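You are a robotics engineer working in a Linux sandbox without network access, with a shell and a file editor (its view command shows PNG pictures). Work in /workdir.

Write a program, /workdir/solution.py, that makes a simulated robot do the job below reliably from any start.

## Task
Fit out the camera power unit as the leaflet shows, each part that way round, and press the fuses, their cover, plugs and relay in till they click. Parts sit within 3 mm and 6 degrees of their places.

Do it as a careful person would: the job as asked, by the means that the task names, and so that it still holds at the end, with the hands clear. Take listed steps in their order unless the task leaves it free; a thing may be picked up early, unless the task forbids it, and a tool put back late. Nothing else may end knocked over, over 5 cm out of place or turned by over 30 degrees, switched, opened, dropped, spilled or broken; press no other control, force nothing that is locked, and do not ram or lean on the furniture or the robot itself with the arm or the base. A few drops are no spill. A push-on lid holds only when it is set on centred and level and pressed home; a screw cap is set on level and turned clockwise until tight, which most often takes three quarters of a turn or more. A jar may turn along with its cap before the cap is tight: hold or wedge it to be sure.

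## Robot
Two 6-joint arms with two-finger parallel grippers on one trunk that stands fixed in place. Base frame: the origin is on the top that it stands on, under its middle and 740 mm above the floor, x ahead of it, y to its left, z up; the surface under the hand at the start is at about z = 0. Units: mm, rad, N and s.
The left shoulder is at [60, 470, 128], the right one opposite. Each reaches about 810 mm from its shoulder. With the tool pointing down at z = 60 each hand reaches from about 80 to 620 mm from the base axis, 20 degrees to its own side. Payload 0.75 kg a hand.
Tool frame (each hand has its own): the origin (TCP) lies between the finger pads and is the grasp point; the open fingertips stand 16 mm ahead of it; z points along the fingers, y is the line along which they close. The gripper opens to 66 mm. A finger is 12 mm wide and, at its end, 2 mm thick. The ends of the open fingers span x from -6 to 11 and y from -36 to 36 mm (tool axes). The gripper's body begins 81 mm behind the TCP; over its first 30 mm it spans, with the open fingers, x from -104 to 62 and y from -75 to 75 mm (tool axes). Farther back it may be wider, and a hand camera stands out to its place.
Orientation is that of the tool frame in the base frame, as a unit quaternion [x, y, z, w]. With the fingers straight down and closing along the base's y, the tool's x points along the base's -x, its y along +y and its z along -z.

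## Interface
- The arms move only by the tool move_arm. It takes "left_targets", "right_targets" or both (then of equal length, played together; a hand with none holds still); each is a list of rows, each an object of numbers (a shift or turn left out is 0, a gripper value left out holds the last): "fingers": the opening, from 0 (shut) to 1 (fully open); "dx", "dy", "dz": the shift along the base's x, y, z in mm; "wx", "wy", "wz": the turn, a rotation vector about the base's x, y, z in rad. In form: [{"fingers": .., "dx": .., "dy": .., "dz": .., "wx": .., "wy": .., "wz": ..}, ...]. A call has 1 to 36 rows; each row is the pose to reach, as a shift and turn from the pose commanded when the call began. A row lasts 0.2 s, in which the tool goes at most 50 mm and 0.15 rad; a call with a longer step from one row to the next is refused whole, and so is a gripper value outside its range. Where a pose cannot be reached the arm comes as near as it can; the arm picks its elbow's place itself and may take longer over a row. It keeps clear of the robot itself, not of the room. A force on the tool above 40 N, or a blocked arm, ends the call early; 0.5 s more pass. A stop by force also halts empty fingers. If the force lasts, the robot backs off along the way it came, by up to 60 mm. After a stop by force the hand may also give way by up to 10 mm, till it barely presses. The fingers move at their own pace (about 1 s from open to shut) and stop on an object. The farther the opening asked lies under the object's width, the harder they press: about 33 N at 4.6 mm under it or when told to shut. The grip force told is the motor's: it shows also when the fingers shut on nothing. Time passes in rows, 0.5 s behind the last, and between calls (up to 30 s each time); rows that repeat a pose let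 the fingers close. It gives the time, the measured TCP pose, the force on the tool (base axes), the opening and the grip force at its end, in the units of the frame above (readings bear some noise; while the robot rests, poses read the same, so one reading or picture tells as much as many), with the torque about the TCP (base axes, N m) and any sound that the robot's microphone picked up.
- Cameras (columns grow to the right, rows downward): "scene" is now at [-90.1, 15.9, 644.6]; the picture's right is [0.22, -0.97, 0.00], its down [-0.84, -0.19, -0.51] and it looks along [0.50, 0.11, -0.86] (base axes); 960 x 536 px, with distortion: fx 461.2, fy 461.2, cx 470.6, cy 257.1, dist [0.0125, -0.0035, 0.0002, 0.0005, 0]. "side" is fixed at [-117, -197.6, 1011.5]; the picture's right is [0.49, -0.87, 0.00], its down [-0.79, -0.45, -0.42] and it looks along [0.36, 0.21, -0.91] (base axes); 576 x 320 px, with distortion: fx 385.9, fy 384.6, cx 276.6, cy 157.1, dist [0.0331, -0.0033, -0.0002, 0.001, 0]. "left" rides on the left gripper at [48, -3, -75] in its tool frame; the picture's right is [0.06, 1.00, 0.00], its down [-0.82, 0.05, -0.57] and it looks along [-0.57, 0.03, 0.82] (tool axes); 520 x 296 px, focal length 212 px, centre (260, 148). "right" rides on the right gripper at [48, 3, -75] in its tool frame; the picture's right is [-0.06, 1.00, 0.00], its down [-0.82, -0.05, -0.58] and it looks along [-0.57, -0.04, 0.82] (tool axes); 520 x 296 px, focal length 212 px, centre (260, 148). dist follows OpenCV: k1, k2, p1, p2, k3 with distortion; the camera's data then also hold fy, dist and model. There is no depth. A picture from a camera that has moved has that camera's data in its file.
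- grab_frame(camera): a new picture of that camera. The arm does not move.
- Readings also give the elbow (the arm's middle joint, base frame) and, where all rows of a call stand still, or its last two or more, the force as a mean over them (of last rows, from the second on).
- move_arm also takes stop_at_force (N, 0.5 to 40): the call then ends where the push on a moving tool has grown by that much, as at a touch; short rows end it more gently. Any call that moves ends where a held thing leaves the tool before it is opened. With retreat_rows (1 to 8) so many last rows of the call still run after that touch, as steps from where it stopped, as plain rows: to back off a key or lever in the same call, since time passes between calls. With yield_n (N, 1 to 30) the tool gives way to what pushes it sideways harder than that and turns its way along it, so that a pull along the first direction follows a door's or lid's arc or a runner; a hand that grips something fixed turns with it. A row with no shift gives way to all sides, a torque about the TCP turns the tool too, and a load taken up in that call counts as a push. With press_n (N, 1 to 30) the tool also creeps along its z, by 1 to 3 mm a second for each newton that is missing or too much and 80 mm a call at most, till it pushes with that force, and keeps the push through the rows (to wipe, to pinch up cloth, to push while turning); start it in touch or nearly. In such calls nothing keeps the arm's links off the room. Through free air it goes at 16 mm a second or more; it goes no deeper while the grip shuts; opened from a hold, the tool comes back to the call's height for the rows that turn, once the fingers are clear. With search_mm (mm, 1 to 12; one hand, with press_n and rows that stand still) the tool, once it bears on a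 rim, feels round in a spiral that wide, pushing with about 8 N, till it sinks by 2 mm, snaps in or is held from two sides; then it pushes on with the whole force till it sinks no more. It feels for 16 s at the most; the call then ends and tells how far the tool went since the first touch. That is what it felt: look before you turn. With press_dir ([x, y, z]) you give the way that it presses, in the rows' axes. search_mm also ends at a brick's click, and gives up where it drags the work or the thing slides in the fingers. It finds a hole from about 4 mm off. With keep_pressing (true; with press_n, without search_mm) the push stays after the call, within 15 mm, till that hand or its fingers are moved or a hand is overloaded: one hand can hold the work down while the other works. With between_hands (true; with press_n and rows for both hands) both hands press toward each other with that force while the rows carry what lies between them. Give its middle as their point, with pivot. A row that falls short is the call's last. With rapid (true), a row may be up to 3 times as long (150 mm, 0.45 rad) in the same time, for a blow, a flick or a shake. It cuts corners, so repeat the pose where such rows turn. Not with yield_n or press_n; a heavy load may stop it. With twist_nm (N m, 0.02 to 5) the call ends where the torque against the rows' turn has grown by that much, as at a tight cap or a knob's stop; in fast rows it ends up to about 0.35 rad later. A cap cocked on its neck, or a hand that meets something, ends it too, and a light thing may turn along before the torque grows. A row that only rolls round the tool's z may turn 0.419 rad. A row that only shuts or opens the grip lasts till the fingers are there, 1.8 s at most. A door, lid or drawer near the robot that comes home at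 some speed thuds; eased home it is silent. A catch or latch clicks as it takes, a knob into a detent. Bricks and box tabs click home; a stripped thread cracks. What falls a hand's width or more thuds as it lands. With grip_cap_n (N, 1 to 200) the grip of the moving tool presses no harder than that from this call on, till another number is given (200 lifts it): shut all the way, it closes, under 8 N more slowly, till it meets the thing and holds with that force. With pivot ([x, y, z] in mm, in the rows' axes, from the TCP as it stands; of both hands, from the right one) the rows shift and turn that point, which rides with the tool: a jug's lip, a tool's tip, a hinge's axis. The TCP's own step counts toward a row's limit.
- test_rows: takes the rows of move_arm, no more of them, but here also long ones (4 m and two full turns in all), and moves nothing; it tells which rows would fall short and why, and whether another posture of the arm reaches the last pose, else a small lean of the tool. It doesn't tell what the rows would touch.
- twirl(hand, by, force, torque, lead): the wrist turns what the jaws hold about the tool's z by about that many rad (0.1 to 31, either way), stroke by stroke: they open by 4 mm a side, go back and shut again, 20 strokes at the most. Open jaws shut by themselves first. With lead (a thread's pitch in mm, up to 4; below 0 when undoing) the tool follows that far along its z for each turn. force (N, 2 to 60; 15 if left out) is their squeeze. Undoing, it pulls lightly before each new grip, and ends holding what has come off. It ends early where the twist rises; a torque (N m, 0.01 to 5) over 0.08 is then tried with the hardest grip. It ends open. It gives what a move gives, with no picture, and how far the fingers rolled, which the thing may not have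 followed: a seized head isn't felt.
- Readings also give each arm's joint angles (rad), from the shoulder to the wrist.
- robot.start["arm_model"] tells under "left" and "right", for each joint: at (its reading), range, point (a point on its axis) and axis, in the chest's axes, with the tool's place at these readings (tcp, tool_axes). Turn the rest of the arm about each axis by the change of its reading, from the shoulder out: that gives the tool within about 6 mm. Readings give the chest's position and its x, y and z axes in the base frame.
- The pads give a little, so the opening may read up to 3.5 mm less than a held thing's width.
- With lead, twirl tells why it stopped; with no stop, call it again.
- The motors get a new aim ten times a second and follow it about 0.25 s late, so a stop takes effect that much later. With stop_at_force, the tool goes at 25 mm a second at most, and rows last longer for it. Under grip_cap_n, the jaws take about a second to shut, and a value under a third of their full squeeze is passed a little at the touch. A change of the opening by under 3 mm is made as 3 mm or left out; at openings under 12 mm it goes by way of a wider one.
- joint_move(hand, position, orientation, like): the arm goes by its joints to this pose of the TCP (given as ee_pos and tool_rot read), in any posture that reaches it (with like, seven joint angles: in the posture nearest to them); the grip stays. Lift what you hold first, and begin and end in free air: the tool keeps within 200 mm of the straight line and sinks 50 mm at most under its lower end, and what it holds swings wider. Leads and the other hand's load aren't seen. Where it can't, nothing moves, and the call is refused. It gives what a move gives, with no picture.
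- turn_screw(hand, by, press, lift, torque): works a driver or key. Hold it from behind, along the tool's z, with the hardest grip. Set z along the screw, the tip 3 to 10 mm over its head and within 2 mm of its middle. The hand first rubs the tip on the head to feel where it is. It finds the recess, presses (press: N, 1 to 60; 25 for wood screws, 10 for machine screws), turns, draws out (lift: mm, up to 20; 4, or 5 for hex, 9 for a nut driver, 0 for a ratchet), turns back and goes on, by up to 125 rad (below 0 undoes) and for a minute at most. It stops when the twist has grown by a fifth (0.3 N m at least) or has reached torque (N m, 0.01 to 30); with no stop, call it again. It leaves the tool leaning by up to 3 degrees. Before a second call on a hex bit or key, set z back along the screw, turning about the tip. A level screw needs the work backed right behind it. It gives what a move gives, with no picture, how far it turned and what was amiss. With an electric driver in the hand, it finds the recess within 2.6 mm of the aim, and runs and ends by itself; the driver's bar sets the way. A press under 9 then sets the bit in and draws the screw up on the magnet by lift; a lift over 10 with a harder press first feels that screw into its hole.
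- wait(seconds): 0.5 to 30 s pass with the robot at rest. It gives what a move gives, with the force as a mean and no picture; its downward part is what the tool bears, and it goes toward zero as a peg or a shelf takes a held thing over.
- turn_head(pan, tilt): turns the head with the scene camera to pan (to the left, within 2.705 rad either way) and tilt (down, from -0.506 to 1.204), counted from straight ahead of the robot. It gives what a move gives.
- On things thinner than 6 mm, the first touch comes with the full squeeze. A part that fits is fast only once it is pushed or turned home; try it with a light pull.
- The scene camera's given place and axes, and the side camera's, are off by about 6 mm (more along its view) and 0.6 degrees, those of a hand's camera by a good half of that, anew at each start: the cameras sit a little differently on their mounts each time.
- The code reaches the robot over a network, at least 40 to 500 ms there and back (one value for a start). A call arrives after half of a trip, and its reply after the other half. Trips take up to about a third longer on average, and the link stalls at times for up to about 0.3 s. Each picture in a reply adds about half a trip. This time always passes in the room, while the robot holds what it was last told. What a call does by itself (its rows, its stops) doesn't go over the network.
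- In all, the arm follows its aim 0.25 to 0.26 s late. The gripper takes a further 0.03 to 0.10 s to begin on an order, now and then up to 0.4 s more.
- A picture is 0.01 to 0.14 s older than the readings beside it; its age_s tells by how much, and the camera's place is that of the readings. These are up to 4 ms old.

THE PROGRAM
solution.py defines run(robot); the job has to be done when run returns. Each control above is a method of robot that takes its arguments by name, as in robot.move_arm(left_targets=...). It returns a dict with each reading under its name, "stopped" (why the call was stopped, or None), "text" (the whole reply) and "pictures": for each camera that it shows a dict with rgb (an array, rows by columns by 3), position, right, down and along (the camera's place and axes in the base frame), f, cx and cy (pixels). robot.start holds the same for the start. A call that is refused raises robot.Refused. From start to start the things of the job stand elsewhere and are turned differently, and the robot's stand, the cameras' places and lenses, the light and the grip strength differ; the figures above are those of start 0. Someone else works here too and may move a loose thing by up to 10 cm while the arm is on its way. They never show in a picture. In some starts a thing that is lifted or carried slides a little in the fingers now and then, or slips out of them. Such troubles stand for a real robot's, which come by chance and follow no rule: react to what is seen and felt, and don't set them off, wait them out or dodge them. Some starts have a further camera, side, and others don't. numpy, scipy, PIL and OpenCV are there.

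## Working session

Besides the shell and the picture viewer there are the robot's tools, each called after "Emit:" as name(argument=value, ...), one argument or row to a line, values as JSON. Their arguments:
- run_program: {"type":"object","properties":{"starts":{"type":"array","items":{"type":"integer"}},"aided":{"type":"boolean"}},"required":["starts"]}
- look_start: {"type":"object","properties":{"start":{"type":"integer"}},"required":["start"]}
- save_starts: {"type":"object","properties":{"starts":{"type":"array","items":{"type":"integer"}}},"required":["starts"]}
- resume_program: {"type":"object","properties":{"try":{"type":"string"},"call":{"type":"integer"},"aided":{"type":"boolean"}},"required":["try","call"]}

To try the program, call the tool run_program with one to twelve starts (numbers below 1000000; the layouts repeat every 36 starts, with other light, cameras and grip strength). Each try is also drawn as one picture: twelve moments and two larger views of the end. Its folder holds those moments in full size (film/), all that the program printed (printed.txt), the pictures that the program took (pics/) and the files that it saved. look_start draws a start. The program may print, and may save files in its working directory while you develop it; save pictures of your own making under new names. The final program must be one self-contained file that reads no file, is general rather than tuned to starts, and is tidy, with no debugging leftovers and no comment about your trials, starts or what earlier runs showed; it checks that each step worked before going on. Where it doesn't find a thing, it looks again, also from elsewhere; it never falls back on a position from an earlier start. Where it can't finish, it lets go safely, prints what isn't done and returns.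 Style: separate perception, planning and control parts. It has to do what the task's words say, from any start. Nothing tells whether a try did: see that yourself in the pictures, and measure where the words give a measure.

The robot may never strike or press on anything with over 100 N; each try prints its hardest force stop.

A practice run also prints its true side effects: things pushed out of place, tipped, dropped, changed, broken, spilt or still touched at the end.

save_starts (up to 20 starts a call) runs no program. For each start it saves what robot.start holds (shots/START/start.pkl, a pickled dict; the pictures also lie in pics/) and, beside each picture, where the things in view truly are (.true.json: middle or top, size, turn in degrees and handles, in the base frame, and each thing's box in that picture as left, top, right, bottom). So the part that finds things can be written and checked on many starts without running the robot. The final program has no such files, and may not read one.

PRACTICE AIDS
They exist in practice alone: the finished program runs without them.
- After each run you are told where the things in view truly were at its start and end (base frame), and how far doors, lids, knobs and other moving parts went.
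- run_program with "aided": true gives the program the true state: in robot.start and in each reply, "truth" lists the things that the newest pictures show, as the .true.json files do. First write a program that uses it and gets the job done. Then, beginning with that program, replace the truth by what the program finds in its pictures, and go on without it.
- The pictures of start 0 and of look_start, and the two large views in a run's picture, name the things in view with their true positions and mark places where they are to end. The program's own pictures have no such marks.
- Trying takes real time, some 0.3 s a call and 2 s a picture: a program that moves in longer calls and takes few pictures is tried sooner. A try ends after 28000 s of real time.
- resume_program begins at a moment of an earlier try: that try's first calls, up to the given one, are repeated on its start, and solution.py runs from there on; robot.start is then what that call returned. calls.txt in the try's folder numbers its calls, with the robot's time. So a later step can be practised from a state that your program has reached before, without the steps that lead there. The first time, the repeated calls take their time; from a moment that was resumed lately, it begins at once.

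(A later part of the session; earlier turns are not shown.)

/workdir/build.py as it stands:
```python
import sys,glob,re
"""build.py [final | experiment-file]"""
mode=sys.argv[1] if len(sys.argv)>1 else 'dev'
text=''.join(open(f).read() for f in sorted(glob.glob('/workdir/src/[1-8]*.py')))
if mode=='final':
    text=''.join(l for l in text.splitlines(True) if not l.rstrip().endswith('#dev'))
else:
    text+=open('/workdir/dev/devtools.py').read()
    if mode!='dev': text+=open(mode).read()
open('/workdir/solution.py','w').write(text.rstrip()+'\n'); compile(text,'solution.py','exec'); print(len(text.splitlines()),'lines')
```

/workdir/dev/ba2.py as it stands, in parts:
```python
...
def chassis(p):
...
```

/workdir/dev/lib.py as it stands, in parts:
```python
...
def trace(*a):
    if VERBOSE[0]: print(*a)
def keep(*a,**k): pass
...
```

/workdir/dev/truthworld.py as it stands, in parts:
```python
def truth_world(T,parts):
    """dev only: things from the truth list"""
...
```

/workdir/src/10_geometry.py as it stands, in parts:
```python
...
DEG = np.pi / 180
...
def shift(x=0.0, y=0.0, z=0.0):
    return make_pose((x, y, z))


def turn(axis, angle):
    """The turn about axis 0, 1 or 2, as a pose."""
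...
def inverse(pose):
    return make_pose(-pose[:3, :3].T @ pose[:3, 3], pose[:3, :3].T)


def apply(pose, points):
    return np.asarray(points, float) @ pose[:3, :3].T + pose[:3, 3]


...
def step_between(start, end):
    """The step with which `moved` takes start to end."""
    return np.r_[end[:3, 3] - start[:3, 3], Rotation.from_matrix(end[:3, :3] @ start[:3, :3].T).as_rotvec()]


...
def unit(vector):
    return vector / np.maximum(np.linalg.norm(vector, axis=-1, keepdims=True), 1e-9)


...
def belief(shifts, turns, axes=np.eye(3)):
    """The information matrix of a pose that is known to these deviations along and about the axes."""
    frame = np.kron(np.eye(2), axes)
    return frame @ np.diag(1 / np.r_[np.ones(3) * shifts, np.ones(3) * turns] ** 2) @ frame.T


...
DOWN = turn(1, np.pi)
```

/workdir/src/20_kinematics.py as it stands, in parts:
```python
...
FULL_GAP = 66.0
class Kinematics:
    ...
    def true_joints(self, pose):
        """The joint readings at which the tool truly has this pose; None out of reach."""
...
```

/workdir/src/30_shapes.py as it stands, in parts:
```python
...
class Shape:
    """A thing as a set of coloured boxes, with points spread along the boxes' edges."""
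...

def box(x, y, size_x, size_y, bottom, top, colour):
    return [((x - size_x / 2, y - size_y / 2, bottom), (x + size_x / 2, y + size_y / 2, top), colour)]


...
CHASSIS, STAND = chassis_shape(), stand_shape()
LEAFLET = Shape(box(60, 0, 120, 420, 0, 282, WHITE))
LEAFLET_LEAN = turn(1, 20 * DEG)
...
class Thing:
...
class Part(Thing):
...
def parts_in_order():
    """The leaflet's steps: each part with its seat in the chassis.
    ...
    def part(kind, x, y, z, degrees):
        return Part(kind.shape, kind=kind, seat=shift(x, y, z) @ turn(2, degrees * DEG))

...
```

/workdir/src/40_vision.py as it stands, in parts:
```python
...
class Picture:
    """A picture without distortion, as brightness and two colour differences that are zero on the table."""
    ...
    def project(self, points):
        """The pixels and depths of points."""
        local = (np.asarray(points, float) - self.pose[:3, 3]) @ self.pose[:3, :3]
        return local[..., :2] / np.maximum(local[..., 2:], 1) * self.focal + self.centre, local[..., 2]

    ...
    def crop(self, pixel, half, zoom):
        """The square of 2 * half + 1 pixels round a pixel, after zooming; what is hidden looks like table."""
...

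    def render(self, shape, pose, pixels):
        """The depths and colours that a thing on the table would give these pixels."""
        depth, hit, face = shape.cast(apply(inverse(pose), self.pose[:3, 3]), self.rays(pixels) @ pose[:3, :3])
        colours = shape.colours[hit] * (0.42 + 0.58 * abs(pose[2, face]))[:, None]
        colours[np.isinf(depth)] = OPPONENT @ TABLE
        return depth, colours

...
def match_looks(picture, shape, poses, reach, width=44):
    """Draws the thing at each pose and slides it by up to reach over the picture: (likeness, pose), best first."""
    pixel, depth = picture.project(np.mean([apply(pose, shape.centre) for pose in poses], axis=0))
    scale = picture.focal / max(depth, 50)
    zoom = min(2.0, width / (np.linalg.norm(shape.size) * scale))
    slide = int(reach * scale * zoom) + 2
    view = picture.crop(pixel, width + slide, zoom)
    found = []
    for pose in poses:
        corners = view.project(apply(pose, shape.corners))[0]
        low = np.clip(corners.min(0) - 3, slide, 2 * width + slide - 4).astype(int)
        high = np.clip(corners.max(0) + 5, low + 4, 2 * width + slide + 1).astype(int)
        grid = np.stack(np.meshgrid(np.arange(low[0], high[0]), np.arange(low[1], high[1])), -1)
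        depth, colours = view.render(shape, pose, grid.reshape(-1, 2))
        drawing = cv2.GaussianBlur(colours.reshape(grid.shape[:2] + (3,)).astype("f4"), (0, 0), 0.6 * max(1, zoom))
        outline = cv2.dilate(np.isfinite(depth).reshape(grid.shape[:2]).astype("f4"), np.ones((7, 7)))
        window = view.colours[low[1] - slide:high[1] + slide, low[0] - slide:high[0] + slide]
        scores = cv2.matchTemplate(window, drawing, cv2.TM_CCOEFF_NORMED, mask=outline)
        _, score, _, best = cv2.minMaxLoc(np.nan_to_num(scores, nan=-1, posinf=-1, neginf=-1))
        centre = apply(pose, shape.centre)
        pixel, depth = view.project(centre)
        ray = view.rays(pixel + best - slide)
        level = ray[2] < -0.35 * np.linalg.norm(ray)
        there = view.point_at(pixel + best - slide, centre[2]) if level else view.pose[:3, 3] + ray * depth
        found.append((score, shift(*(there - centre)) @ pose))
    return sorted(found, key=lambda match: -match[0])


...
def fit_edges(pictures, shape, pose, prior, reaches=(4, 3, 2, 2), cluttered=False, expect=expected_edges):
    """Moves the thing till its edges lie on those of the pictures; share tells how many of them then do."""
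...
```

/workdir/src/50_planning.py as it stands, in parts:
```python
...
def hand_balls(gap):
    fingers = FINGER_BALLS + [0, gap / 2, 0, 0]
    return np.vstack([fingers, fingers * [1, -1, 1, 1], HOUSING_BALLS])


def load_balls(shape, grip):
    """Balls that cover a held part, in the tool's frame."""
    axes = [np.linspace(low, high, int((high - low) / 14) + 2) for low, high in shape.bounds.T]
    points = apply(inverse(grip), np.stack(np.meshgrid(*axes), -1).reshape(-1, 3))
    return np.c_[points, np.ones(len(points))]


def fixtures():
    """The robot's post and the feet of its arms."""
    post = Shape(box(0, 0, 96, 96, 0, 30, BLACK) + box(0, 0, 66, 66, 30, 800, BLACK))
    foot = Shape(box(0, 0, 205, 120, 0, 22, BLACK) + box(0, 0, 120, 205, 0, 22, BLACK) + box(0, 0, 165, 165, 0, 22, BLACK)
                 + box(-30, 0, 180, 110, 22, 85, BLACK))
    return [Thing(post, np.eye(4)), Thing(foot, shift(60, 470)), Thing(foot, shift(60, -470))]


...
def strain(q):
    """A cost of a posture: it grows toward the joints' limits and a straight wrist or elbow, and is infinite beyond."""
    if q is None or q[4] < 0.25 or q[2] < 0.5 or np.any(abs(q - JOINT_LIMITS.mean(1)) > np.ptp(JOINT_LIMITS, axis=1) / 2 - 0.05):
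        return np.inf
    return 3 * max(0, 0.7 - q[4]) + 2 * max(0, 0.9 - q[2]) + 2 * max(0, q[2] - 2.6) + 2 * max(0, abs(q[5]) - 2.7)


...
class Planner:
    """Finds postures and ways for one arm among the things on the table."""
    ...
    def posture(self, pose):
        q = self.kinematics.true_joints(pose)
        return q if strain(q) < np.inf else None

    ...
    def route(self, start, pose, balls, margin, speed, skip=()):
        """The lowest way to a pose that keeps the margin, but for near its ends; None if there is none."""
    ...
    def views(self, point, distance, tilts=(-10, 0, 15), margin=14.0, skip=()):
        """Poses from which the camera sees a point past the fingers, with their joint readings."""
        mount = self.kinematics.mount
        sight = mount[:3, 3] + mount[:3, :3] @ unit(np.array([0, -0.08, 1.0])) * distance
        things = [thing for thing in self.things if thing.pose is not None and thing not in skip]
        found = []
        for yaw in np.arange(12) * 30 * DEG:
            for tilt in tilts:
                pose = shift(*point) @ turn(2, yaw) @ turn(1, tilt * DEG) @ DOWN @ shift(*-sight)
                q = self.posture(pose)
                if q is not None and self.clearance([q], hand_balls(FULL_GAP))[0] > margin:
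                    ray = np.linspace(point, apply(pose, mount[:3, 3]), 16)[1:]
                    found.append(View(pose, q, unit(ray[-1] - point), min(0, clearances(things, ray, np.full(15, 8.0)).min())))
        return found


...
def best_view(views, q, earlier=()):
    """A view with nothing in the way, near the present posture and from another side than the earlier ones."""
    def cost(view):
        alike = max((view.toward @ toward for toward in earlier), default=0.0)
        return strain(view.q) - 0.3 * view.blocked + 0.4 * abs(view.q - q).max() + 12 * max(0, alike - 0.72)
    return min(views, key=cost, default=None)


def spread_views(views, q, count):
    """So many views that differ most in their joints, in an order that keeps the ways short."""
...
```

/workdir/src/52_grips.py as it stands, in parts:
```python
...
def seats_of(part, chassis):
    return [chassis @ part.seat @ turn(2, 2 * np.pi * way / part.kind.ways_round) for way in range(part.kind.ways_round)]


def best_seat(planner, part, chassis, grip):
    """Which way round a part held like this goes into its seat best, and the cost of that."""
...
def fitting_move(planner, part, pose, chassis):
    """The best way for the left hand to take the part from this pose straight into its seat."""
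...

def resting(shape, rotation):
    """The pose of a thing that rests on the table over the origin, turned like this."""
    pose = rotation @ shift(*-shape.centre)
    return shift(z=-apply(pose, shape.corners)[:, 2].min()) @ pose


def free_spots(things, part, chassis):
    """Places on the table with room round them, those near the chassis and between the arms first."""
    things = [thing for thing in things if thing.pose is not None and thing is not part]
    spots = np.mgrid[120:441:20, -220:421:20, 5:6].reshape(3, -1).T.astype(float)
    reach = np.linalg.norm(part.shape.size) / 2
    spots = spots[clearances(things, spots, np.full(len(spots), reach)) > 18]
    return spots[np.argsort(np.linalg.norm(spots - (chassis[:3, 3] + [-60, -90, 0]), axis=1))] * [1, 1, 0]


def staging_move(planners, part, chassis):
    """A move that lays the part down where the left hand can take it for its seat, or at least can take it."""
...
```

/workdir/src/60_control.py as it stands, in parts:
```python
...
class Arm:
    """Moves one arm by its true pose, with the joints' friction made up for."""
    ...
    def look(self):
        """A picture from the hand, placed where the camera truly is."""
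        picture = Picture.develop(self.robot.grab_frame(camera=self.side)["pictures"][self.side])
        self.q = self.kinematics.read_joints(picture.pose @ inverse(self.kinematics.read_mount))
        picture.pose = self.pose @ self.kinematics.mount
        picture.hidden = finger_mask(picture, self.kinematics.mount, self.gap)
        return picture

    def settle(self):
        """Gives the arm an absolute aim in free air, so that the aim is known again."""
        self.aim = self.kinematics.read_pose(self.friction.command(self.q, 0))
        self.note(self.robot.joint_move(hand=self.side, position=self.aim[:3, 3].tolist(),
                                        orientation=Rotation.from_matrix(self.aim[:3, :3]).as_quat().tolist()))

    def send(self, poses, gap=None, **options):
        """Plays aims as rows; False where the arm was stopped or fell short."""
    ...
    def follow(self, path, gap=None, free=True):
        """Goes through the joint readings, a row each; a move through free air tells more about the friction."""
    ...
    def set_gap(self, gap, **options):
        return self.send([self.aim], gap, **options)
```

```bash
cd /workdir && python3 - <<'E'
s=open('src/40_vision.py').read()
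s=s.replace('''slides it by up to reach over the picture: (likeness, pose), best first."""''','''slides it by up to reach over the picture; gives (likeness, pose) for each."""''')
s=s.replace('''    return sorted(found, key=lambda match: -match[0])
''','''    return found
''')
s=s.replace('''    def render(self''','''    def without(self, things):
        """The same picture with these things hidden."""
        mask = np.zeros(self.hidden.shape, "u1")
        for thing in things:
            pixels, depth = self.project(apply(thing.pose, thing.shape.corners))
            if depth.min() > 5:
                cv2.fillConvexPoly(mask, cv2.convexHull(np.round(pixels).astype("i4")), 1)
        return Picture(self.colours, self.focal, self.centre, self.pose, self.hidden | (cv2.dilate(mask, np.ones((7, 7))) > 0))

    def render(self''')
open('src/40_vision.py','w').write(s)
s=open('src/52_grips.py').read()
a=s.index('def resting('); b=s.index('def free_spots')
rest=s[a:b]; s=s[:a]+s[b:]
open('src/52_grips.py','w').write(s)
s=open('src/30_shapes.py').read()
s=s.replace('def box(',rest+'def box(')
open('src/30_shapes.py','w').write(s)
E
cat > src/44_parts.py <<'E'


def resting_poses(kind, degrees, every_way=True):
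    """Poses over the origin in which a part may rest, so many degrees apart."""
    sides = [(turn(1, np.pi / 2), 360)] if kind.small else [(np.eye(4), 360 // kind.ways_round)]
    if every_way and kind.small and kind.shape.size.min() > 8:
        sides += [(np.eye(4), 360 // kind.ways_round), (DOWN, 360 // kind.ways_round)]
        sides += [(turn(0, np.pi / 2), 360)] * (kind.ways_round < 4)
    return [resting(kind.shape, turn(2, yaw * DEG) @ side) for side, span in sides for yaw in range(0, span, degrees)]


def crossing(pictures, points):
    """Where the cameras' lines of sight to these points come closest to each other."""
    normal, wanted = np.eye(3) * 1e-3, np.mean(points, axis=0) * 1e-3
    for picture, point in zip(pictures, points):
        ray = unit(point - picture.pose[:3, 3])
        normal, wanted = normal + np.eye(3) - np.outer(ray, ray), wanted + point - ray * (ray @ point)
    return np.linalg.solve(normal, wanted)


def likeness(picture, shape, pose):
    """How well the fine detail round a thing agrees with its drawing, from -1 to 1."""
    pixel, depth = picture.project(apply(pose, shape.centre))
    span = np.linalg.norm(shape.size) * picture.focal / max(depth, 50)
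    zoom = min(2.0, 110 / span)
    view = picture.crop(pixel, int(0.6 * span * zoom) + 6, zoom)
    size = len(view.hidden)
    depth, drawing = view.render(shape, pose, np.indices((size, size))[::-1].reshape(2, -1).T)
    mask = (cv2.dilate(np.isfinite(depth).reshape(size, size).astype("u1"), np.ones((7, 7))) > 0)
    mask &= cv2.dilate(view.hidden.astype("u1"), np.ones((5, 5))) == 0
    drawing = cv2.GaussianBlur(drawing.reshape(size, size, 3).astype("f4"), (0, 0), 0.6 * max(1, zoom))
    seen, drawn = (np.tanh((image - cv2.GaussianBlur(image, (0, 0), 3.5))[mask] / 14).ravel() for image in (view.colours, drawing))
    return float(seen @ drawn / (np.linalg.norm(seen) * np.linalg.norm(drawn) + 1e-6))


def recognise(pictures, kind, point, reach):
    """Finds a part near a point in pictures from several sides; gives (likeness, fit) for its likeliest poses."""
    shape, guesses = kind.shape, resting_poses(kind, 15 if kind.small else 8)
    guesses = [shift(point[0], point[1], max(0.0, point[2] - apply(guesses[0], shape.centre)[2])) @ guess for guess in guesses]
    matches = list(zip(*(match_looks(picture, shape, guesses, reach) for picture in pictures)))
    starts = []
    for match in sorted(matches, key=lambda match: -sum(score for score, _ in match)):
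        centres = [apply(pose, shape.centre) for _, pose in match]
        pose = shift(*(crossing(pictures, centres) - centres[0])) @ match[0][1]
        if all(np.linalg.norm(step_between(other, pose)[3:]) > 0.5 for other in starts):
            starts.append(pose)
        if len(starts) == 4:
            break
    prior = belief(5, [0.12, 0.12, 0.2] if kind.small else [0.01, 0.01, 0.1])
    fits = [fit_edges(pictures, shape, start, prior, (5, 4, 3, 2, 2)) for start in starts]
    best = max(fits, key=lambda fit: sum(likeness(picture, shape, fit.pose) for picture in pictures))
    about = int(abs(best.pose[2, :3]).argmax())
    flipped = best.pose @ shift(*shape.centre) @ turn(about, np.pi) @ shift(*-shape.centre)
    fits.append(fit_edges(pictures, shape, flipped, prior, (4, 3, 2, 2)))
    return sorted(((np.mean([likeness(picture, shape, fit.pose) for picture in pictures]), fit) for fit in fits),
                  key=lambda option: -option[0])


def fit_held(picture, tool, shape, grip):
    """Where a held part is: it lies flat on the pads, and may have slid or swung between them."""
    prior = belief([2.5, 0.4, 2.5], [0.01, 0.06, 0.01], tool[:3, :3])
    centred = Shape.about(shape, grip[:3, 3]) if False else shape
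    return fit_edges([picture], centred, tool @ inverse(grip), prior, (5, 4, 3, 2, 2), cluttered=True)
E
cat > src/70_job.py <<'E'


# ======================================================================================
# The job
# ======================================================================================

class Trouble(Exception):
    """A step that did not work out."""


class Cell:
    """The two arms and what is known of the table."""

    def __init__(self, robot):
        self.robot = robot
        self.arms = {side: Arm(robot, side) for side in ("left", "right")}
        self.parts = parts_in_order()
        self.chassis = Thing(CHASSIS)
        self.things = fixtures() + [self.chassis] + self.parts
        self.planners = {side: Planner(arm.kinematics, self.things) for side, arm in self.arms.items()}
        self.calibrated, self.parked = set(), set()

    def travel(self, side, pose, gap=None, part=None, grip=None, speed=34.0):
        arm = self.arms[side]
        other = "right" if side == "left" else "left"
        if other not in self.parked:
            self.park(other)
        self.parked.discard(side)
        self._go(arm, pose, gap, part, grip, speed)

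    def _go(self, arm, pose, gap=None, part=None, grip=None, speed=34.0):
        balls = hand_balls(max(arm.gap, gap or 0))
        if part is not None:
            balls = np.vstack([balls, load_balls(part.shape, grip)])
        margin = 12.0 if arm.side in self.calibrated else 28.0
        path = self.planners[arm.side].route(arm.q, pose, balls, margin, speed, [part])
        if path is None:
            raise Trouble("no free way for the arm")
        if not arm.follow(path, gap):
            raise Trouble("the arm was stopped on its way")

    def park(self, side):
        self._go(self.arms[side], shift(300, 470 if side == "left" else -470, 250) @ DOWN, FULL_GAP)
        self.parked.add(side)

    def calibrate(self, side):
        arm, planner = self.arms[side], self.planners[side]
        targets = apply(self.chassis.pose, [[-40, 60, 15], [-40, -60, 15], [30, 0, 15]])
        views = [view for target in targets for distance in (165, 230) for view in planner.views(target, distance, (-25, 0, 25, 45), 24)
                 if view.blocked > -4]
        shots = []
        for view in spread_views(views, arm.q, 10):
            self.travel(side, view.pose, FULL_GAP)
            picture = arm.look()
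            shots.append((arm.q, picture))
        found = calibrate(arm.kinematics, shots, arm.gap, self.chassis.pose)
        for q, picture in shots: keep("cal " + side, picture, [("chassis", found)], q=q)  #dev
        if found is None:
            raise Trouble("the hand's camera does not find the chassis")
        trace("calibrated", side, step_between(self.chassis.pose, found), arm.kinematics.errors[:10] * 1e3)  #dev
        if side == "left":
            self.chassis.pose = found
        self.calibrated.add(side)

    def locate(self, side, part):
        arm, planner = self.arms[side], self.planners[side]
        if side not in self.calibrated:
            self.calibrate(side)
        pictures, earlier = [], []
        for distance in (150, 140) if part.kind.small else (215, 200):
            centre = apply(part.pose, part.shape.centre)
            views = planner.views(centre, distance, skip=[part]) + planner.views(centre, distance + 35, skip=[part])
            view = best_view(views, arm.q, earlier)
            self.travel(side, view.pose, FULL_GAP)
            pictures.append(arm.look())
            earlier.append(view.toward)
        options = recognise(pictures, part.kind, centre, 22)
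        score, fit = options[0]
        trace("located", part.kind.name, side, [round(s, 2) for s, _ in options], fit.share, fit.count, apply(fit.pose, part.shape.centre), fit.pose[2, :3], "was", centre)  #dev
        for picture in pictures: keep("look " + part.kind.name, picture, [(part.kind.name, fit.pose)])  #dev
        part.pose, part.doubt = fit.pose, 0.0
        return pictures

    def pick(self, part, move):
        arm, grip = self.arms[move.side], move.grip
        trace("pick", part.kind.name, move.side, "cost", move.cost, "gap", move.gap, "depth", grip.depth, (part.pose @ grip.pose)[:3, 2])  #dev
        self.travel(move.side, shift(z=grip.depth + 14) @ part.pose @ grip.pose, move.gap)
        picture = arm.look()
        fit = fit_edges([picture], part.shape, part.pose, belief([2, 2, 0.7], [0.01, 0.01, 0.02]), (5, 4, 3, 2, 2))
        trace("  above", fit.share, fit.count, step_between(part.pose, fit.pose) * [1, 1, 1, 57, 57, 57], likeness(picture, part.shape, fit.pose))  #dev
        keep("above " + part.kind.name, picture, [(part.kind.name, fit.pose)])  #dev
        part.pose = fit.pose
        goal = part.pose @ grip.pose
        for height in (grip.depth + 3, 2.5, 0):
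            arm.move(shift(z=height) @ goal, 6, free=height > 0)
        trace("  down", step_between(goal, arm.pose) * [1, 1, 1, 57, 57, 57], arm.force)  #dev
        picture = arm.look()
        keep("down " + part.kind.name, picture, [(part.kind.name, part.pose)])  #dev
        held = inverse(part.pose) @ arm.pose
        arm.set_gap(0)
        trace("  shut", arm.gap, arm.reply[move.side + "_finger_force"], step_between(goal, arm.pose) * [1, 1, 1, 57, 57, 57])  #dev
        held = held @ shift(y=(inverse(held) @ grip.pose)[1, 3])
        held[:3, :3] = (grip.pose @ turn(1, step_between(np.eye(4), inverse(grip.pose) @ held)[4]))[:3, :3]
        arm.move(shift(z=22) @ goal, 6)
        return self.regard(arm, part, held, arm.look())

    def regard(self, arm, part, held, picture):
        fit = fit_held(picture, arm.pose, part.shape, held)
        now = inverse(fit.pose) @ arm.pose
        trace("  held", arm.gap, fit.share, fit.count, step_between(inverse(held), inverse(now)) * [1, 1, 1, 57, 57, 57])  #dev
        keep("held " + part.kind.name, picture, [(part.kind.name, fit.pose)], tool=arm.pose, gap=arm.gap)  #dev
        part.pose = fit.pose
        return now

    def put(self, part, move, held):
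        arm = self.arms[move.side]
        goal = move.place @ held
        self.travel(move.side, shift(z=10) @ goal, None, part, held, 24)
        for height in (3, -0.5):
            arm.move(shift(z=height) @ goal, 5, free=height > 0)
        arm.set_gap(move.grip.width + 12)
        arm.move(shift(z=move.grip.depth + 15) @ goal, 8)
        part.pose = move.place

    def sight_chassis(self, picture):
        hidden = [part for part in self.parts if part.pose is not None]
        fit = fit_edges([picture.without(hidden)], CHASSIS, self.chassis.pose, belief(4, 0.01), (6, 4, 3, 2, 2))
        trace("  chassis", fit.share, fit.count, step_between(self.chassis.pose, fit.pose) * [1, 1, 1, 57, 57, 57])  #dev
        return fit.pose

    def insert(self, part, move, held):
        arm, kind = self.arms["left"], part.kind
        way, _ = best_seat(self.planners["left"], part, self.chassis.pose, move.grip)
        seat = seats_of(part, np.eye(4))[way]
        self.travel("left", shift(z=kind.rim + (8 if kind.small else 16)) @ self.chassis.pose @ seat @ held, None, part, held, 24)

        def where():
            nonlocal held
            picture = arm.look()
            held = self.regard(arm, part, held, picture)
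            target = self.sight_chassis(picture) @ seat
            trace("  off seat", step_between(target, arm.pose @ inverse(held)) * [1, 1, 1, 57, 57, 57], arm.force)  #dev
            return target

        target = where()
        for height in (kind.rim + 4, kind.rim + 1.5):
            arm.move(shift(z=height) @ target @ held, 4)
        target = where()
        for height in np.arange(kind.rim - 2, kind.entry - 3.1, -2.5):
            arm.move(shift(z=height) @ target @ held, 3, free=False)
            trace("  step", height, step_between(target, arm.pose @ inverse(held)) * [1, 1, 1, 57, 57, 57], arm.force)  #dev
        target = where()
        if step_between(target, arm.pose @ inverse(held))[2] > kind.entry + 1.5:
            arm.send([arm.aim] * 2, press_n=8, search_mm=3, press_dir=[0, 0, -1])
            target = where()
            arm.aim = arm.read_pose
        arm.set_gap(min(FULL_GAP, move.grip.width + 9))
        arm.move(shift(z=move.grip.depth + 18) @ arm.pose, 6, free=False)
        arm.settle()
        self.inspect(arm, part, seat)
        part.seated = True
        if kind.click_force:
            self.press(part, seat)

    def inspect(self, arm, part, seat):
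        picture = arm.look()
        target = self.sight_chassis(picture) @ seat
        fit = fit_edges([picture], part.shape, part.pose, belief([1, 1, 4], 0.03), (4, 3, 2, 2), cluttered=True)
        trace("  inspect", fit.share, fit.count, step_between(target, fit.pose) * [1, 1, 1, 57, 57, 57])  #dev
        keep("inspect " + part.kind.name, picture, [(part.kind.name, fit.pose), ("chassis", target @ inverse(seat))])  #dev
        part.pose = fit.pose
        return target

    def press(self, part, seat):
        arm, planner = self.arms["left"], self.planners["left"]
        top = shift(z=part.shape.size[2])
        lengthwise = turn(2, np.pi / 2) if part.kind.small else np.eye(4)
        tools = [top @ lengthwise @ turn(2, yaw) @ DOWN @ shift(*-TIP) for yaw in (0, np.pi)]
        tool = min(tools, key=lambda tool: strain(planner.posture(self.chassis.pose @ seat @ tool))
                   + 0.2 * abs(planner.kinematics.true_joints(self.chassis.pose @ seat @ tool) - arm.q).max())
        self.travel("left", shift(z=20) @ self.chassis.pose @ seat @ tool, FULL_GAP)
        target = self.inspect(arm, part, seat)
        arm.set_gap(0)
        above = step_between(target, part.pose)[2]
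        for height in (above + 6, above + 2, above - 0.5):
            arm.move(shift(z=height) @ target @ tool, 4, free=height > above)
        before = arm.pose
        arm.send([arm.aim] * 5, press_n=part.kind.click_force, press_dir=[0, 0, -1])
        trace("  pressed", step_between(before, arm.pose) * [1, 1, 1, 57, 57, 57], arm.force, arm.reply["clock"])  #dev
        picture = arm.look()
        seen = self.sight_chassis(picture) @ seat
        trace("  tip off", step_between(seen @ tool, arm.pose) * [1, 1, 1, 57, 57, 57])  #dev
        keep("pressed " + part.kind.name, picture, [("chassis", seen @ inverse(seat))])  #dev
        arm.aim = arm.read_pose
        arm.move(shift(z=20) @ target @ tool, 6, free=False)
        arm.settle()
        arm.set_gap(FULL_GAP)
        self.inspect(arm, part, seat)

    def plan(self, part):
        move = fitting_move(self.planners["left"], part, part.pose, self.chassis.pose)
        if move is None or move.cost > 3:
            move = staging_move(self.planners, part, self.chassis.pose) or move
        if move is None:
            raise Trouble("no way to take it")
        return move

    def fit(self, part):
        for _ in range(4):
            self.locate(self.plan(part).side, part)
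            move = self.plan(part)
            held = self.pick(part, move)
            if move.place is None:
                return self.insert(part, move, held)
            self.put(part, move, held)
E
cat >> dev/truthworld.py <<'E'

def aided_start(robot):
    c=Cell(robot); tmp=[Thing(LEAFLET,shift(480,120)@LEAFLET_LEAN,3)]; c.things+=tmp
    for a in c.arms.values(): a.settle()
    c.park('left'); c.park('right'); robot.turn_head(pan=0.1,tilt=0.98)
    r=robot.grab_frame(camera='scene'); T=list(r['truth']); T+=[t for t in robot.start['truth'] if not any(u['name']==t['name'] and np.linalg.norm(np.subtract(u['centre'],t['centre']))<3 for u in T)]
    things,o=truth_world(T,c.parts); c.chassis=o['chassis']; c.things[:]=things
    return c
E
cat dev/truthworld.py > dev/e9.py; cat >> dev/e9.py <<'E'

def run(robot):
    c=aided_start(robot); c.calibrate('left')
    for i in (0,1,2,3,7,8,11):
        try: c.fit(c.parts[i])
        except Trouble as e: trace('TROUBLE',e); break
    c.park('left')
E
python3 build.py dev/e9.py
```

```text
1435 lines
```

Emit:
run_program(
  starts=[0],
  aided=true,
)

```text
start 0: the program ran to its end; ended at 862 s after 394 calls; force stops 2, the hardest at 45 N; side effects: none; picture: runs/013_start0/film.png
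truly, at the start (base frame, mm): supply module middle [58.0, 185.0, 17.0], turned -68.0 degrees; backup battery middle [425.0, 315.0, 26.0], turned 66.0 degrees; purple fuse middle [262.0, -303.0, 3.0], turned 141.0 degrees; pink fuse middle [158.0, -50.0, 3.0], turned -170.0 degrees; orange fuse middle [231.0, -50.0, 3.0], turned -62.0 degrees; red fuse middle [393.0, -111.0, 3.0], turned -25.0 degrees; output plug middle [449.0, 132.0, 6.0], turned 156.0 degrees; output plug middle [346.0, -159.0, 6.0], turned -103.0 degrees; output plug middle [451.0, 37.0, 6.0], turned -66.0 degrees; output plug middle [437.0, -194.0, 6.0], turned -71.0 degrees; blue relay middle [167.0, 27.0, 14.0], turned 30.0 degrees; fuse cover middle [216.0, 313.0, 14.0], turned -138.0 degrees; fuse stand middle [278.0, -145.0, 8.0], turned -90.0 degrees; power unit chassis middle [313.0, 100.0, 11.0], turned -90.0 degrees; leaflet middle [594.0, 185.0, 133.0], turned -85.0 degrees; sensor board middle [296.0, -376.0, 23.0], turned -90.0 degrees
truly, at the end (base frame, mm): supply module middle [369.0, 160.0, 23.0], turned -90.0 degrees; backup battery middle [370.0, 39.0, 32.0], turned -90.0 degrees; purple fuse middle [266.0, 184.0, 12.0], turned -19.0 degrees; pink fuse middle [298.0, 155.0, 28.0], turned 93.0 degrees; orange fuse middle [231.0, -50.0, 3.0], turned -62.0 degrees; red fuse middle [393.0, -111.0, 3.0], turned -25.0 degrees; output plug middle [248.0, 191.0, 24.0], turned 92.0 degrees; output plug middle [247.0, 156.0, 25.0], turned 88.0 degrees; output plug middle [451.0, 37.0, 6.0], turned -66.0 degrees; output plug middle [437.0, -194.0, 6.0], turned -71.0 degrees; blue relay middle [285.0, 23.0, 35.0], turned 180.0 degrees; fuse cover middle [216.0, 313.0, 14.0],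 turned -138.0 degrees; power board middle [296.0, -464.0, 21.0], turned -90.0 degrees; diode ring middle [380.0, -464.0, 19.0], turned -90.0 degrees; sensor board middle [296.0, -376.0, 23.0], turned -90.0 degrees; ribbed parts board middle [338.0, -420.0, 8.0], turned -90.0 degrees
```

```bash
cd /workdir && grep -v "  view" runs/013_start0/trace.txt | cut -c1-230 | head -120
```

```text
  47    6 calibration 42 [0.4 1.1 0.7 0.5 0.4 1.4 0.4 0.6 0.7 0.8]
  47    6 calibrated left [ 0.58 -3.4   0.    0.    0.   -0.  ] [-8.55  3.17  1.33 42.47 -7.15  4.05 -0.2  -1.31 -5.07 -1.64]
  56    7 located supply left [np.float64(0.13), np.float64(0.03), np.float64(0.03), np.float64(0.0), np.float64(-0.0)] 0.35 71 [ 52.26 181.48   7.28] [-0.   -0.01  1.  ] was [ 58. 185.  17.]
  56    7 pick supply left cost 0.0 gap 66.0 depth 18.0 [ 0.01  0.   -1.  ]
  62    7   above 0.36 27 [ 2.63 -0.56  0.14 -0.17  0.04  0.24] 0.08
  65    7   down [ 0.18 -0.22 -0.27 -0.05  0.22  0.11] [ 0.2 -1.3  5.5]
  66    7   shut 51.5 32.7 [ 0.3   0.09 -1.17 -0.05  0.22 -0.04]
  68    7   held 51.5 0.28 20 [ 0.87 -0.95 -2.85 -0.82  1.74  0.13]
  74    7   held 51.5 0.25 18 [ 0.16 -0.63 -0.25 -0.5   0.68  0.69]
  74    7   chassis 0.7 113 [ 0.02  0.24 -0.02 -0.04  0.15  0.05]
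  74    7   off seat [-0.02 -0.42 26.1   0.46 -0.98 -0.64] [ 1.1 -1.   4.6]
  77    8   held 51.5 0.25 16 [-0.4  -0.27  0.61 -0.17 -0.6  -0.22]
  77    8   chassis 0.71 99 [ 0.11  0.63 -0.15  0.13 -0.06  0.04]
  77    8   off seat [-1.17  0.    7.84 -0.69  0.09  0.12] [ 1.7 -3.   3.1]
  79    8   step 6.0 [ 1.46 -1.02  7.04 -0.36 -0.08 -0.01] [-11.7  13.   -1.9]
  80    8   step 3.5 [ 1.01 -0.35  4.21  0.13 -0.07 -0.01] [ 2.5 -1.   4.8]
  81    8   step 1.0 [ 0.01 -0.59  1.33  0.06  0.17  0.17] [-1.   0.   2.2]
  82    8   step -1.5 [-0.72  0.29 -0.69  0.14  0.08 -0.14] [ 2.5 -4.2  6.8]
  83    8   held 51.5 0.35 22 [-0.49 -0.41  0.47 -0.27 -0.7  -0.4 ]
  83    8   chassis 0.65 91 [ 0.45  0.72  0.04  0.43 -0.23 -0.13]
  83    8   off seat [-1.26 -0.13 -2.15 -0.82  0.02  0.47] [ 2.5 -4.2  6.8]
  87    8   chassis 0.81 170 [ 0.2   0.2   0.13  0.05  0.05 -0.01]
  87    8   inspect 0.55 43 [-0.74 -0.04 -2.75 -1.59  0.87 -0.73]
  94    9 located battery left [np.float64(0.74), np.float64(0.44), np.float64(0.15), np.float64(-0.0), np.float64(-0.02)] 0.75 123 [426.96 311.66  25.9 ] [ 0.01 -0.    1.  ] was [425. 315.  26.]
  94    9 pick battery left cost 0.0 gap 57.1 depth 22.0 [ 0.01  0.01 -1.  ]
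  97    9   above 0.71 34 [-0.22 -0.39  0.12 -0.11  0.02  0.23] 0.75
 100    9   down [ 0.52  0.81  0.1  -0.05  0.08 -0.12] [-8.4  2.6  1.5]
 101    9   shut 42.8 32.8 [ 0.84  0.63  0.03 -0.24 -0.05 -0.12]
 104    9   held 42.8 0.71 27 [-0.33 -0.04  0.16  0.01  0.3  -0.16]
 114   10   held 42.8 0.68 26 [-0.05 -0.01  0.09 -0.01 -0.21  0.04]
 114   10   chassis 0.73 44 [-0.11  0.44  0.92  0.07 -0.31  0.29]
 114   10   off seat [-1.23  0.98 21.47 -0.18  0.51 -0.29] [-1.   2.8 -0.9]
 117   10   held 42.8 0.66 25 [-0.04 -0.01 -0.    0.    0.02 -0.02]
 117   10   chassis 0.84 41 [0.01 0.63 1.06 0.46 0.11 0.13]
 117   10   off seat [ 1.01  1.16  6.49  0.03 -0.5   0.36] [ 16.7 -26.4  -6.6]
 118   10   step 6.0 [ 1.65 -2.93 10.63 -0.62 -0.36  0.19] [-15.8  21.2  -7.6]
 120   10   step 3.5 [ 0.1  -1.35  6.43 -0.39 -0.12 -0.34] [-3.5  3.7 -1.3]
 121   10   step 1.0 [-0.16 -0.57  2.52 -0.29 -0.2   0.01] [ 4.  -6.1  0.1]
 122   10   step -1.5 [ 0.   -1.77  2.93 -0.54 -0.13 -0.08] [-14.7  20.5  -6.9]
 123   10   held 42.8 0.66 25 [ 0.62  0.08 -0.61  0.07  0.83  0.24]
 123   10   chassis 0.88 42 [-0.1   0.63  1.27  0.45  0.17  0.17]
 123   10   off seat [ 0.55 -1.19  3.47  0.45 -0.25 -0.35] [-14.7  20.5  -6.9]
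 131   10 TEXT the left tool went since the first touch: [0.4, 0.0, -0.5] | stops so far: 1, the hardest at 40 N | stopped in row 2 (left hand): the force on the tool passed its limit at 40 N (the readings are from after the stop)
 131   10 STOP left stopped in row 2 (left hand): the force on the tool passed its limit at 40 N (the readings are from after the stop); the commanded pose is now the measured one
 132   10   held 42.8 0.62 23 [-0.2  -0.04  0.22  0.   -0.43 -0.05]
 132   10   chassis 0.86 38 [0.24 0.32 1.21 0.28 0.12 0.1 ]
 132   10   off seat [ 0.64 -1.53 -2.7  -0.09 -0.03 -0.26] [ 4.6 -7.7  4. ]
 133   10 TEXT stops so far: 1, the hardest at 40 N
 134   10 TEXT stops so far: 1, the hardest at 40 N
 135   10 TEXT stops so far: 1, the hardest at 40 N
 135   10   chassis 0.93 88 [ 0.17 -0.04  0.49  0.18 -0.19 -0.06]
 135   10   inspect 0.79 34 [ 0.63 -0.99 -2.99 -0.21  0.11 -0.11]
 139   11 TEXT stops so far: 1, the hardest at 40 N
 142   11 TEXT stops so far: 1, the hardest at 40 N
 145   11 TEXT stops so far: 1, the hardest at 40 N
 148   11 TEXT stops so far: 1, the hardest at 40 N
 152   11 TEXT stops so far: 1, the hardest at 40 N
 154   11 TEXT stops so far: 1, the hardest at 40 N
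 158   11 TEXT stops so far: 1, the hardest at 40 N
 161   11 TEXT stops so far: 1, the hardest at 40 N
 162   11 TEXT stops so far: 1, the hardest at 40 N
 165   11 TEXT stops so far: 1, the hardest at 40 N
 167   11 TEXT stops so far: 1, the hardest at 40 N
 170   11 TEXT stops so far: 1, the hardest at 40 N
 173   13 calibration 42 [1.1 1.  0.4 0.5 0.5 1.3 1.1 0.6 1.7 0.8]
 173   13 calibrated right [1.71 1.37 0.   0.   0.   0.  ] [  2.63  -2.3   10.55 -20.36 -11.72   7.03   0.13  -0.69  -3.78  -3.1 ]
 176   13 TEXT stops so far: 1, the hardest at 40 N
 180   14 TEXT stops so far: 1, the hardest at 40 N
 181   14 located purple fuse right [np.float64(0.69), np.float64(0.68), np.float64(0.62), np.float64(0.61), np.float64(0.17)] 0.96 52 [ 262.94 -304.62    2.73] [-1.   -0.02 -0.01] was [ 262. -303.    3.]
 181   14 pick purple fuse right cost 0.81 gap 33.0 depth 4.7 [-0.02 -0.01 -1.  ]
 183   14 TEXT stops so far: 1, the hardest at 40 N
 183   14   above 0.88 22 [-0.13  0.25 -0.39  0.08  0.01 -0.27] 0.69
 184   14 TEXT stops so far: 1, the hardest at 40 N
 184   14 TEXT stops so far: 1, the hardest at 40 N
 185   14 TEXT stops so far: 1, the hardest at 40 N
 185   14   down [-0.56 -0.31  0.3  -0.19  0.13 -0.12] [-5.8 -3.   9.1]
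 187   14 TEXT stops so far: 1, the hardest at 40 N
 187   14   shut 17.9 33.1 [ 0.32  0.6   0.2   0.31 -0.16 -0.02]
 188   14 TEXT stops so far: 1, the hardest at 40 N
 189   14   held 17.9 0.62 20 [-0.08 -0.21  0.6  -0.05  0.48  0.11]
 195   15 TEXT stops so far: 1, the hardest at 40 N
 202   15 TEXT stops so far: 1, the hardest at 40 N
 204   15 TEXT stops so far: 1, the hardest at 40 N
 206   15 TEXT stops so far: 1, the hardest at 40 N
 207   15 TEXT stops so far: 1, the hardest at 40 N
 208   15 TEXT stops so far: 1, the hardest at 40 N
 212   15 TEXT stops so far: 1, the hardest at 40 N
 213   15 TEXT stops so far: 1, the hardest at 40 N
 218   15 TEXT stops so far: 1, the hardest at 40 N
 222   15 TEXT stops so far: 1, the hardest at 40 N
 223   16 located purple fuse left [np.float64(0.64), np.float64(0.59), np.float64(0.58), np.float64(0.57), np.float64(0.2)] 0.88 43 [177.97  99.62   2.48] [-1.   -0.01 -0.05] was [180.   100.     2.55]
 223   16 pick purple fuse left cost 0.39 gap 33.0 depth 4.7 [ 0.8  -0.01 -0.6 ]
 227   16 TEXT stops so far: 1, the hardest at 40 N
 230   16 TEXT stops so far: 1, the hardest at 40 N
 230   16   above 0.84 27 [ 1.51  0.62 -0.64 -0.06  0.39 -0.07] 0.74
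 231   16 TEXT stops so far: 1, the hardest at 40 N
 232   16 TEXT stops so far: 1, the hardest at 40 N
 232   16 TEXT stops so far: 1, the hardest at 40 N
 232   16   down [ 0.03 -1.2   0.78 -0.35 -0.12  0.13] [ 0.4 -3.5  7.1]
 233   16 TEXT stops so far: 1, the hardest at 40 N
 233   16   shut 17.9 33.6 [-0.27 -1.74  0.77 -0.41 -0.38 -0.52]
 235   16 TEXT stops so far: 1, the hardest at 40 N
 235   16   held 17.9 1.0 17 [-1.09  0.    1.25  0.03 -0.15 -0.07]
 241   17 TEXT stops so far: 1, the hardest at 40 N
 244   17 TEXT stops so far: 1, the hardest at 40 N
 245   17   held 17.9 0.88 14 [ 0.69  0.   -3.33  0.05 -1.92 -0.11]
 245   17   chassis 0.84 81 [ 0.15 -0.12  0.77 -0.19 -0.06 -0.02]
 245   17   off seat [ 0.4  -2.21 21.23 -1.83 -0.09  0.4 ] [-5.7  9.8  2.5]
 246   17 TEXT stops so far: 1, the hardest at 40 N
 247   17 TEXT stops so far: 1, the hardest at 40 N
 248   17   held 17.9 0.82 14 [ 0.59  0.   -1.23  0.03  0.2  -0.06]
 248   17   chassis 0.83 80 [ 0.21 -0.07  0.55 -0.22  0.05  0.03]
 248   17   off seat [ 1.37 -0.95 13.33  0.08 -0.41 -0.13] [ 0.2 -3.8  4.8]
 249   17 TEXT stops so far: 1, the hardest at 40 N
 249   17   step 8.0 [-0.07  0.64 10.43  0.07 -0.28 -0.12] [  4.1 -12.1  11.8]
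 251   17 TEXT stops so far: 1, the hardest at 40 N
 251   17   step 5.5 [ 0.05  0.35 10.13  0.07 -0.23 -0.27] [-6.6  9.6  9.2]
 252   17 TEXT stops so far: 1, the hardest at 40 N
 252   17   step 3.0 [ 0.61 -0.18  5.42 -0.03 -0.13 -0.29] [-5.5  8.6  7.5]
 253   17 TEXT stops so far: 1, the hardest at 40 N
```

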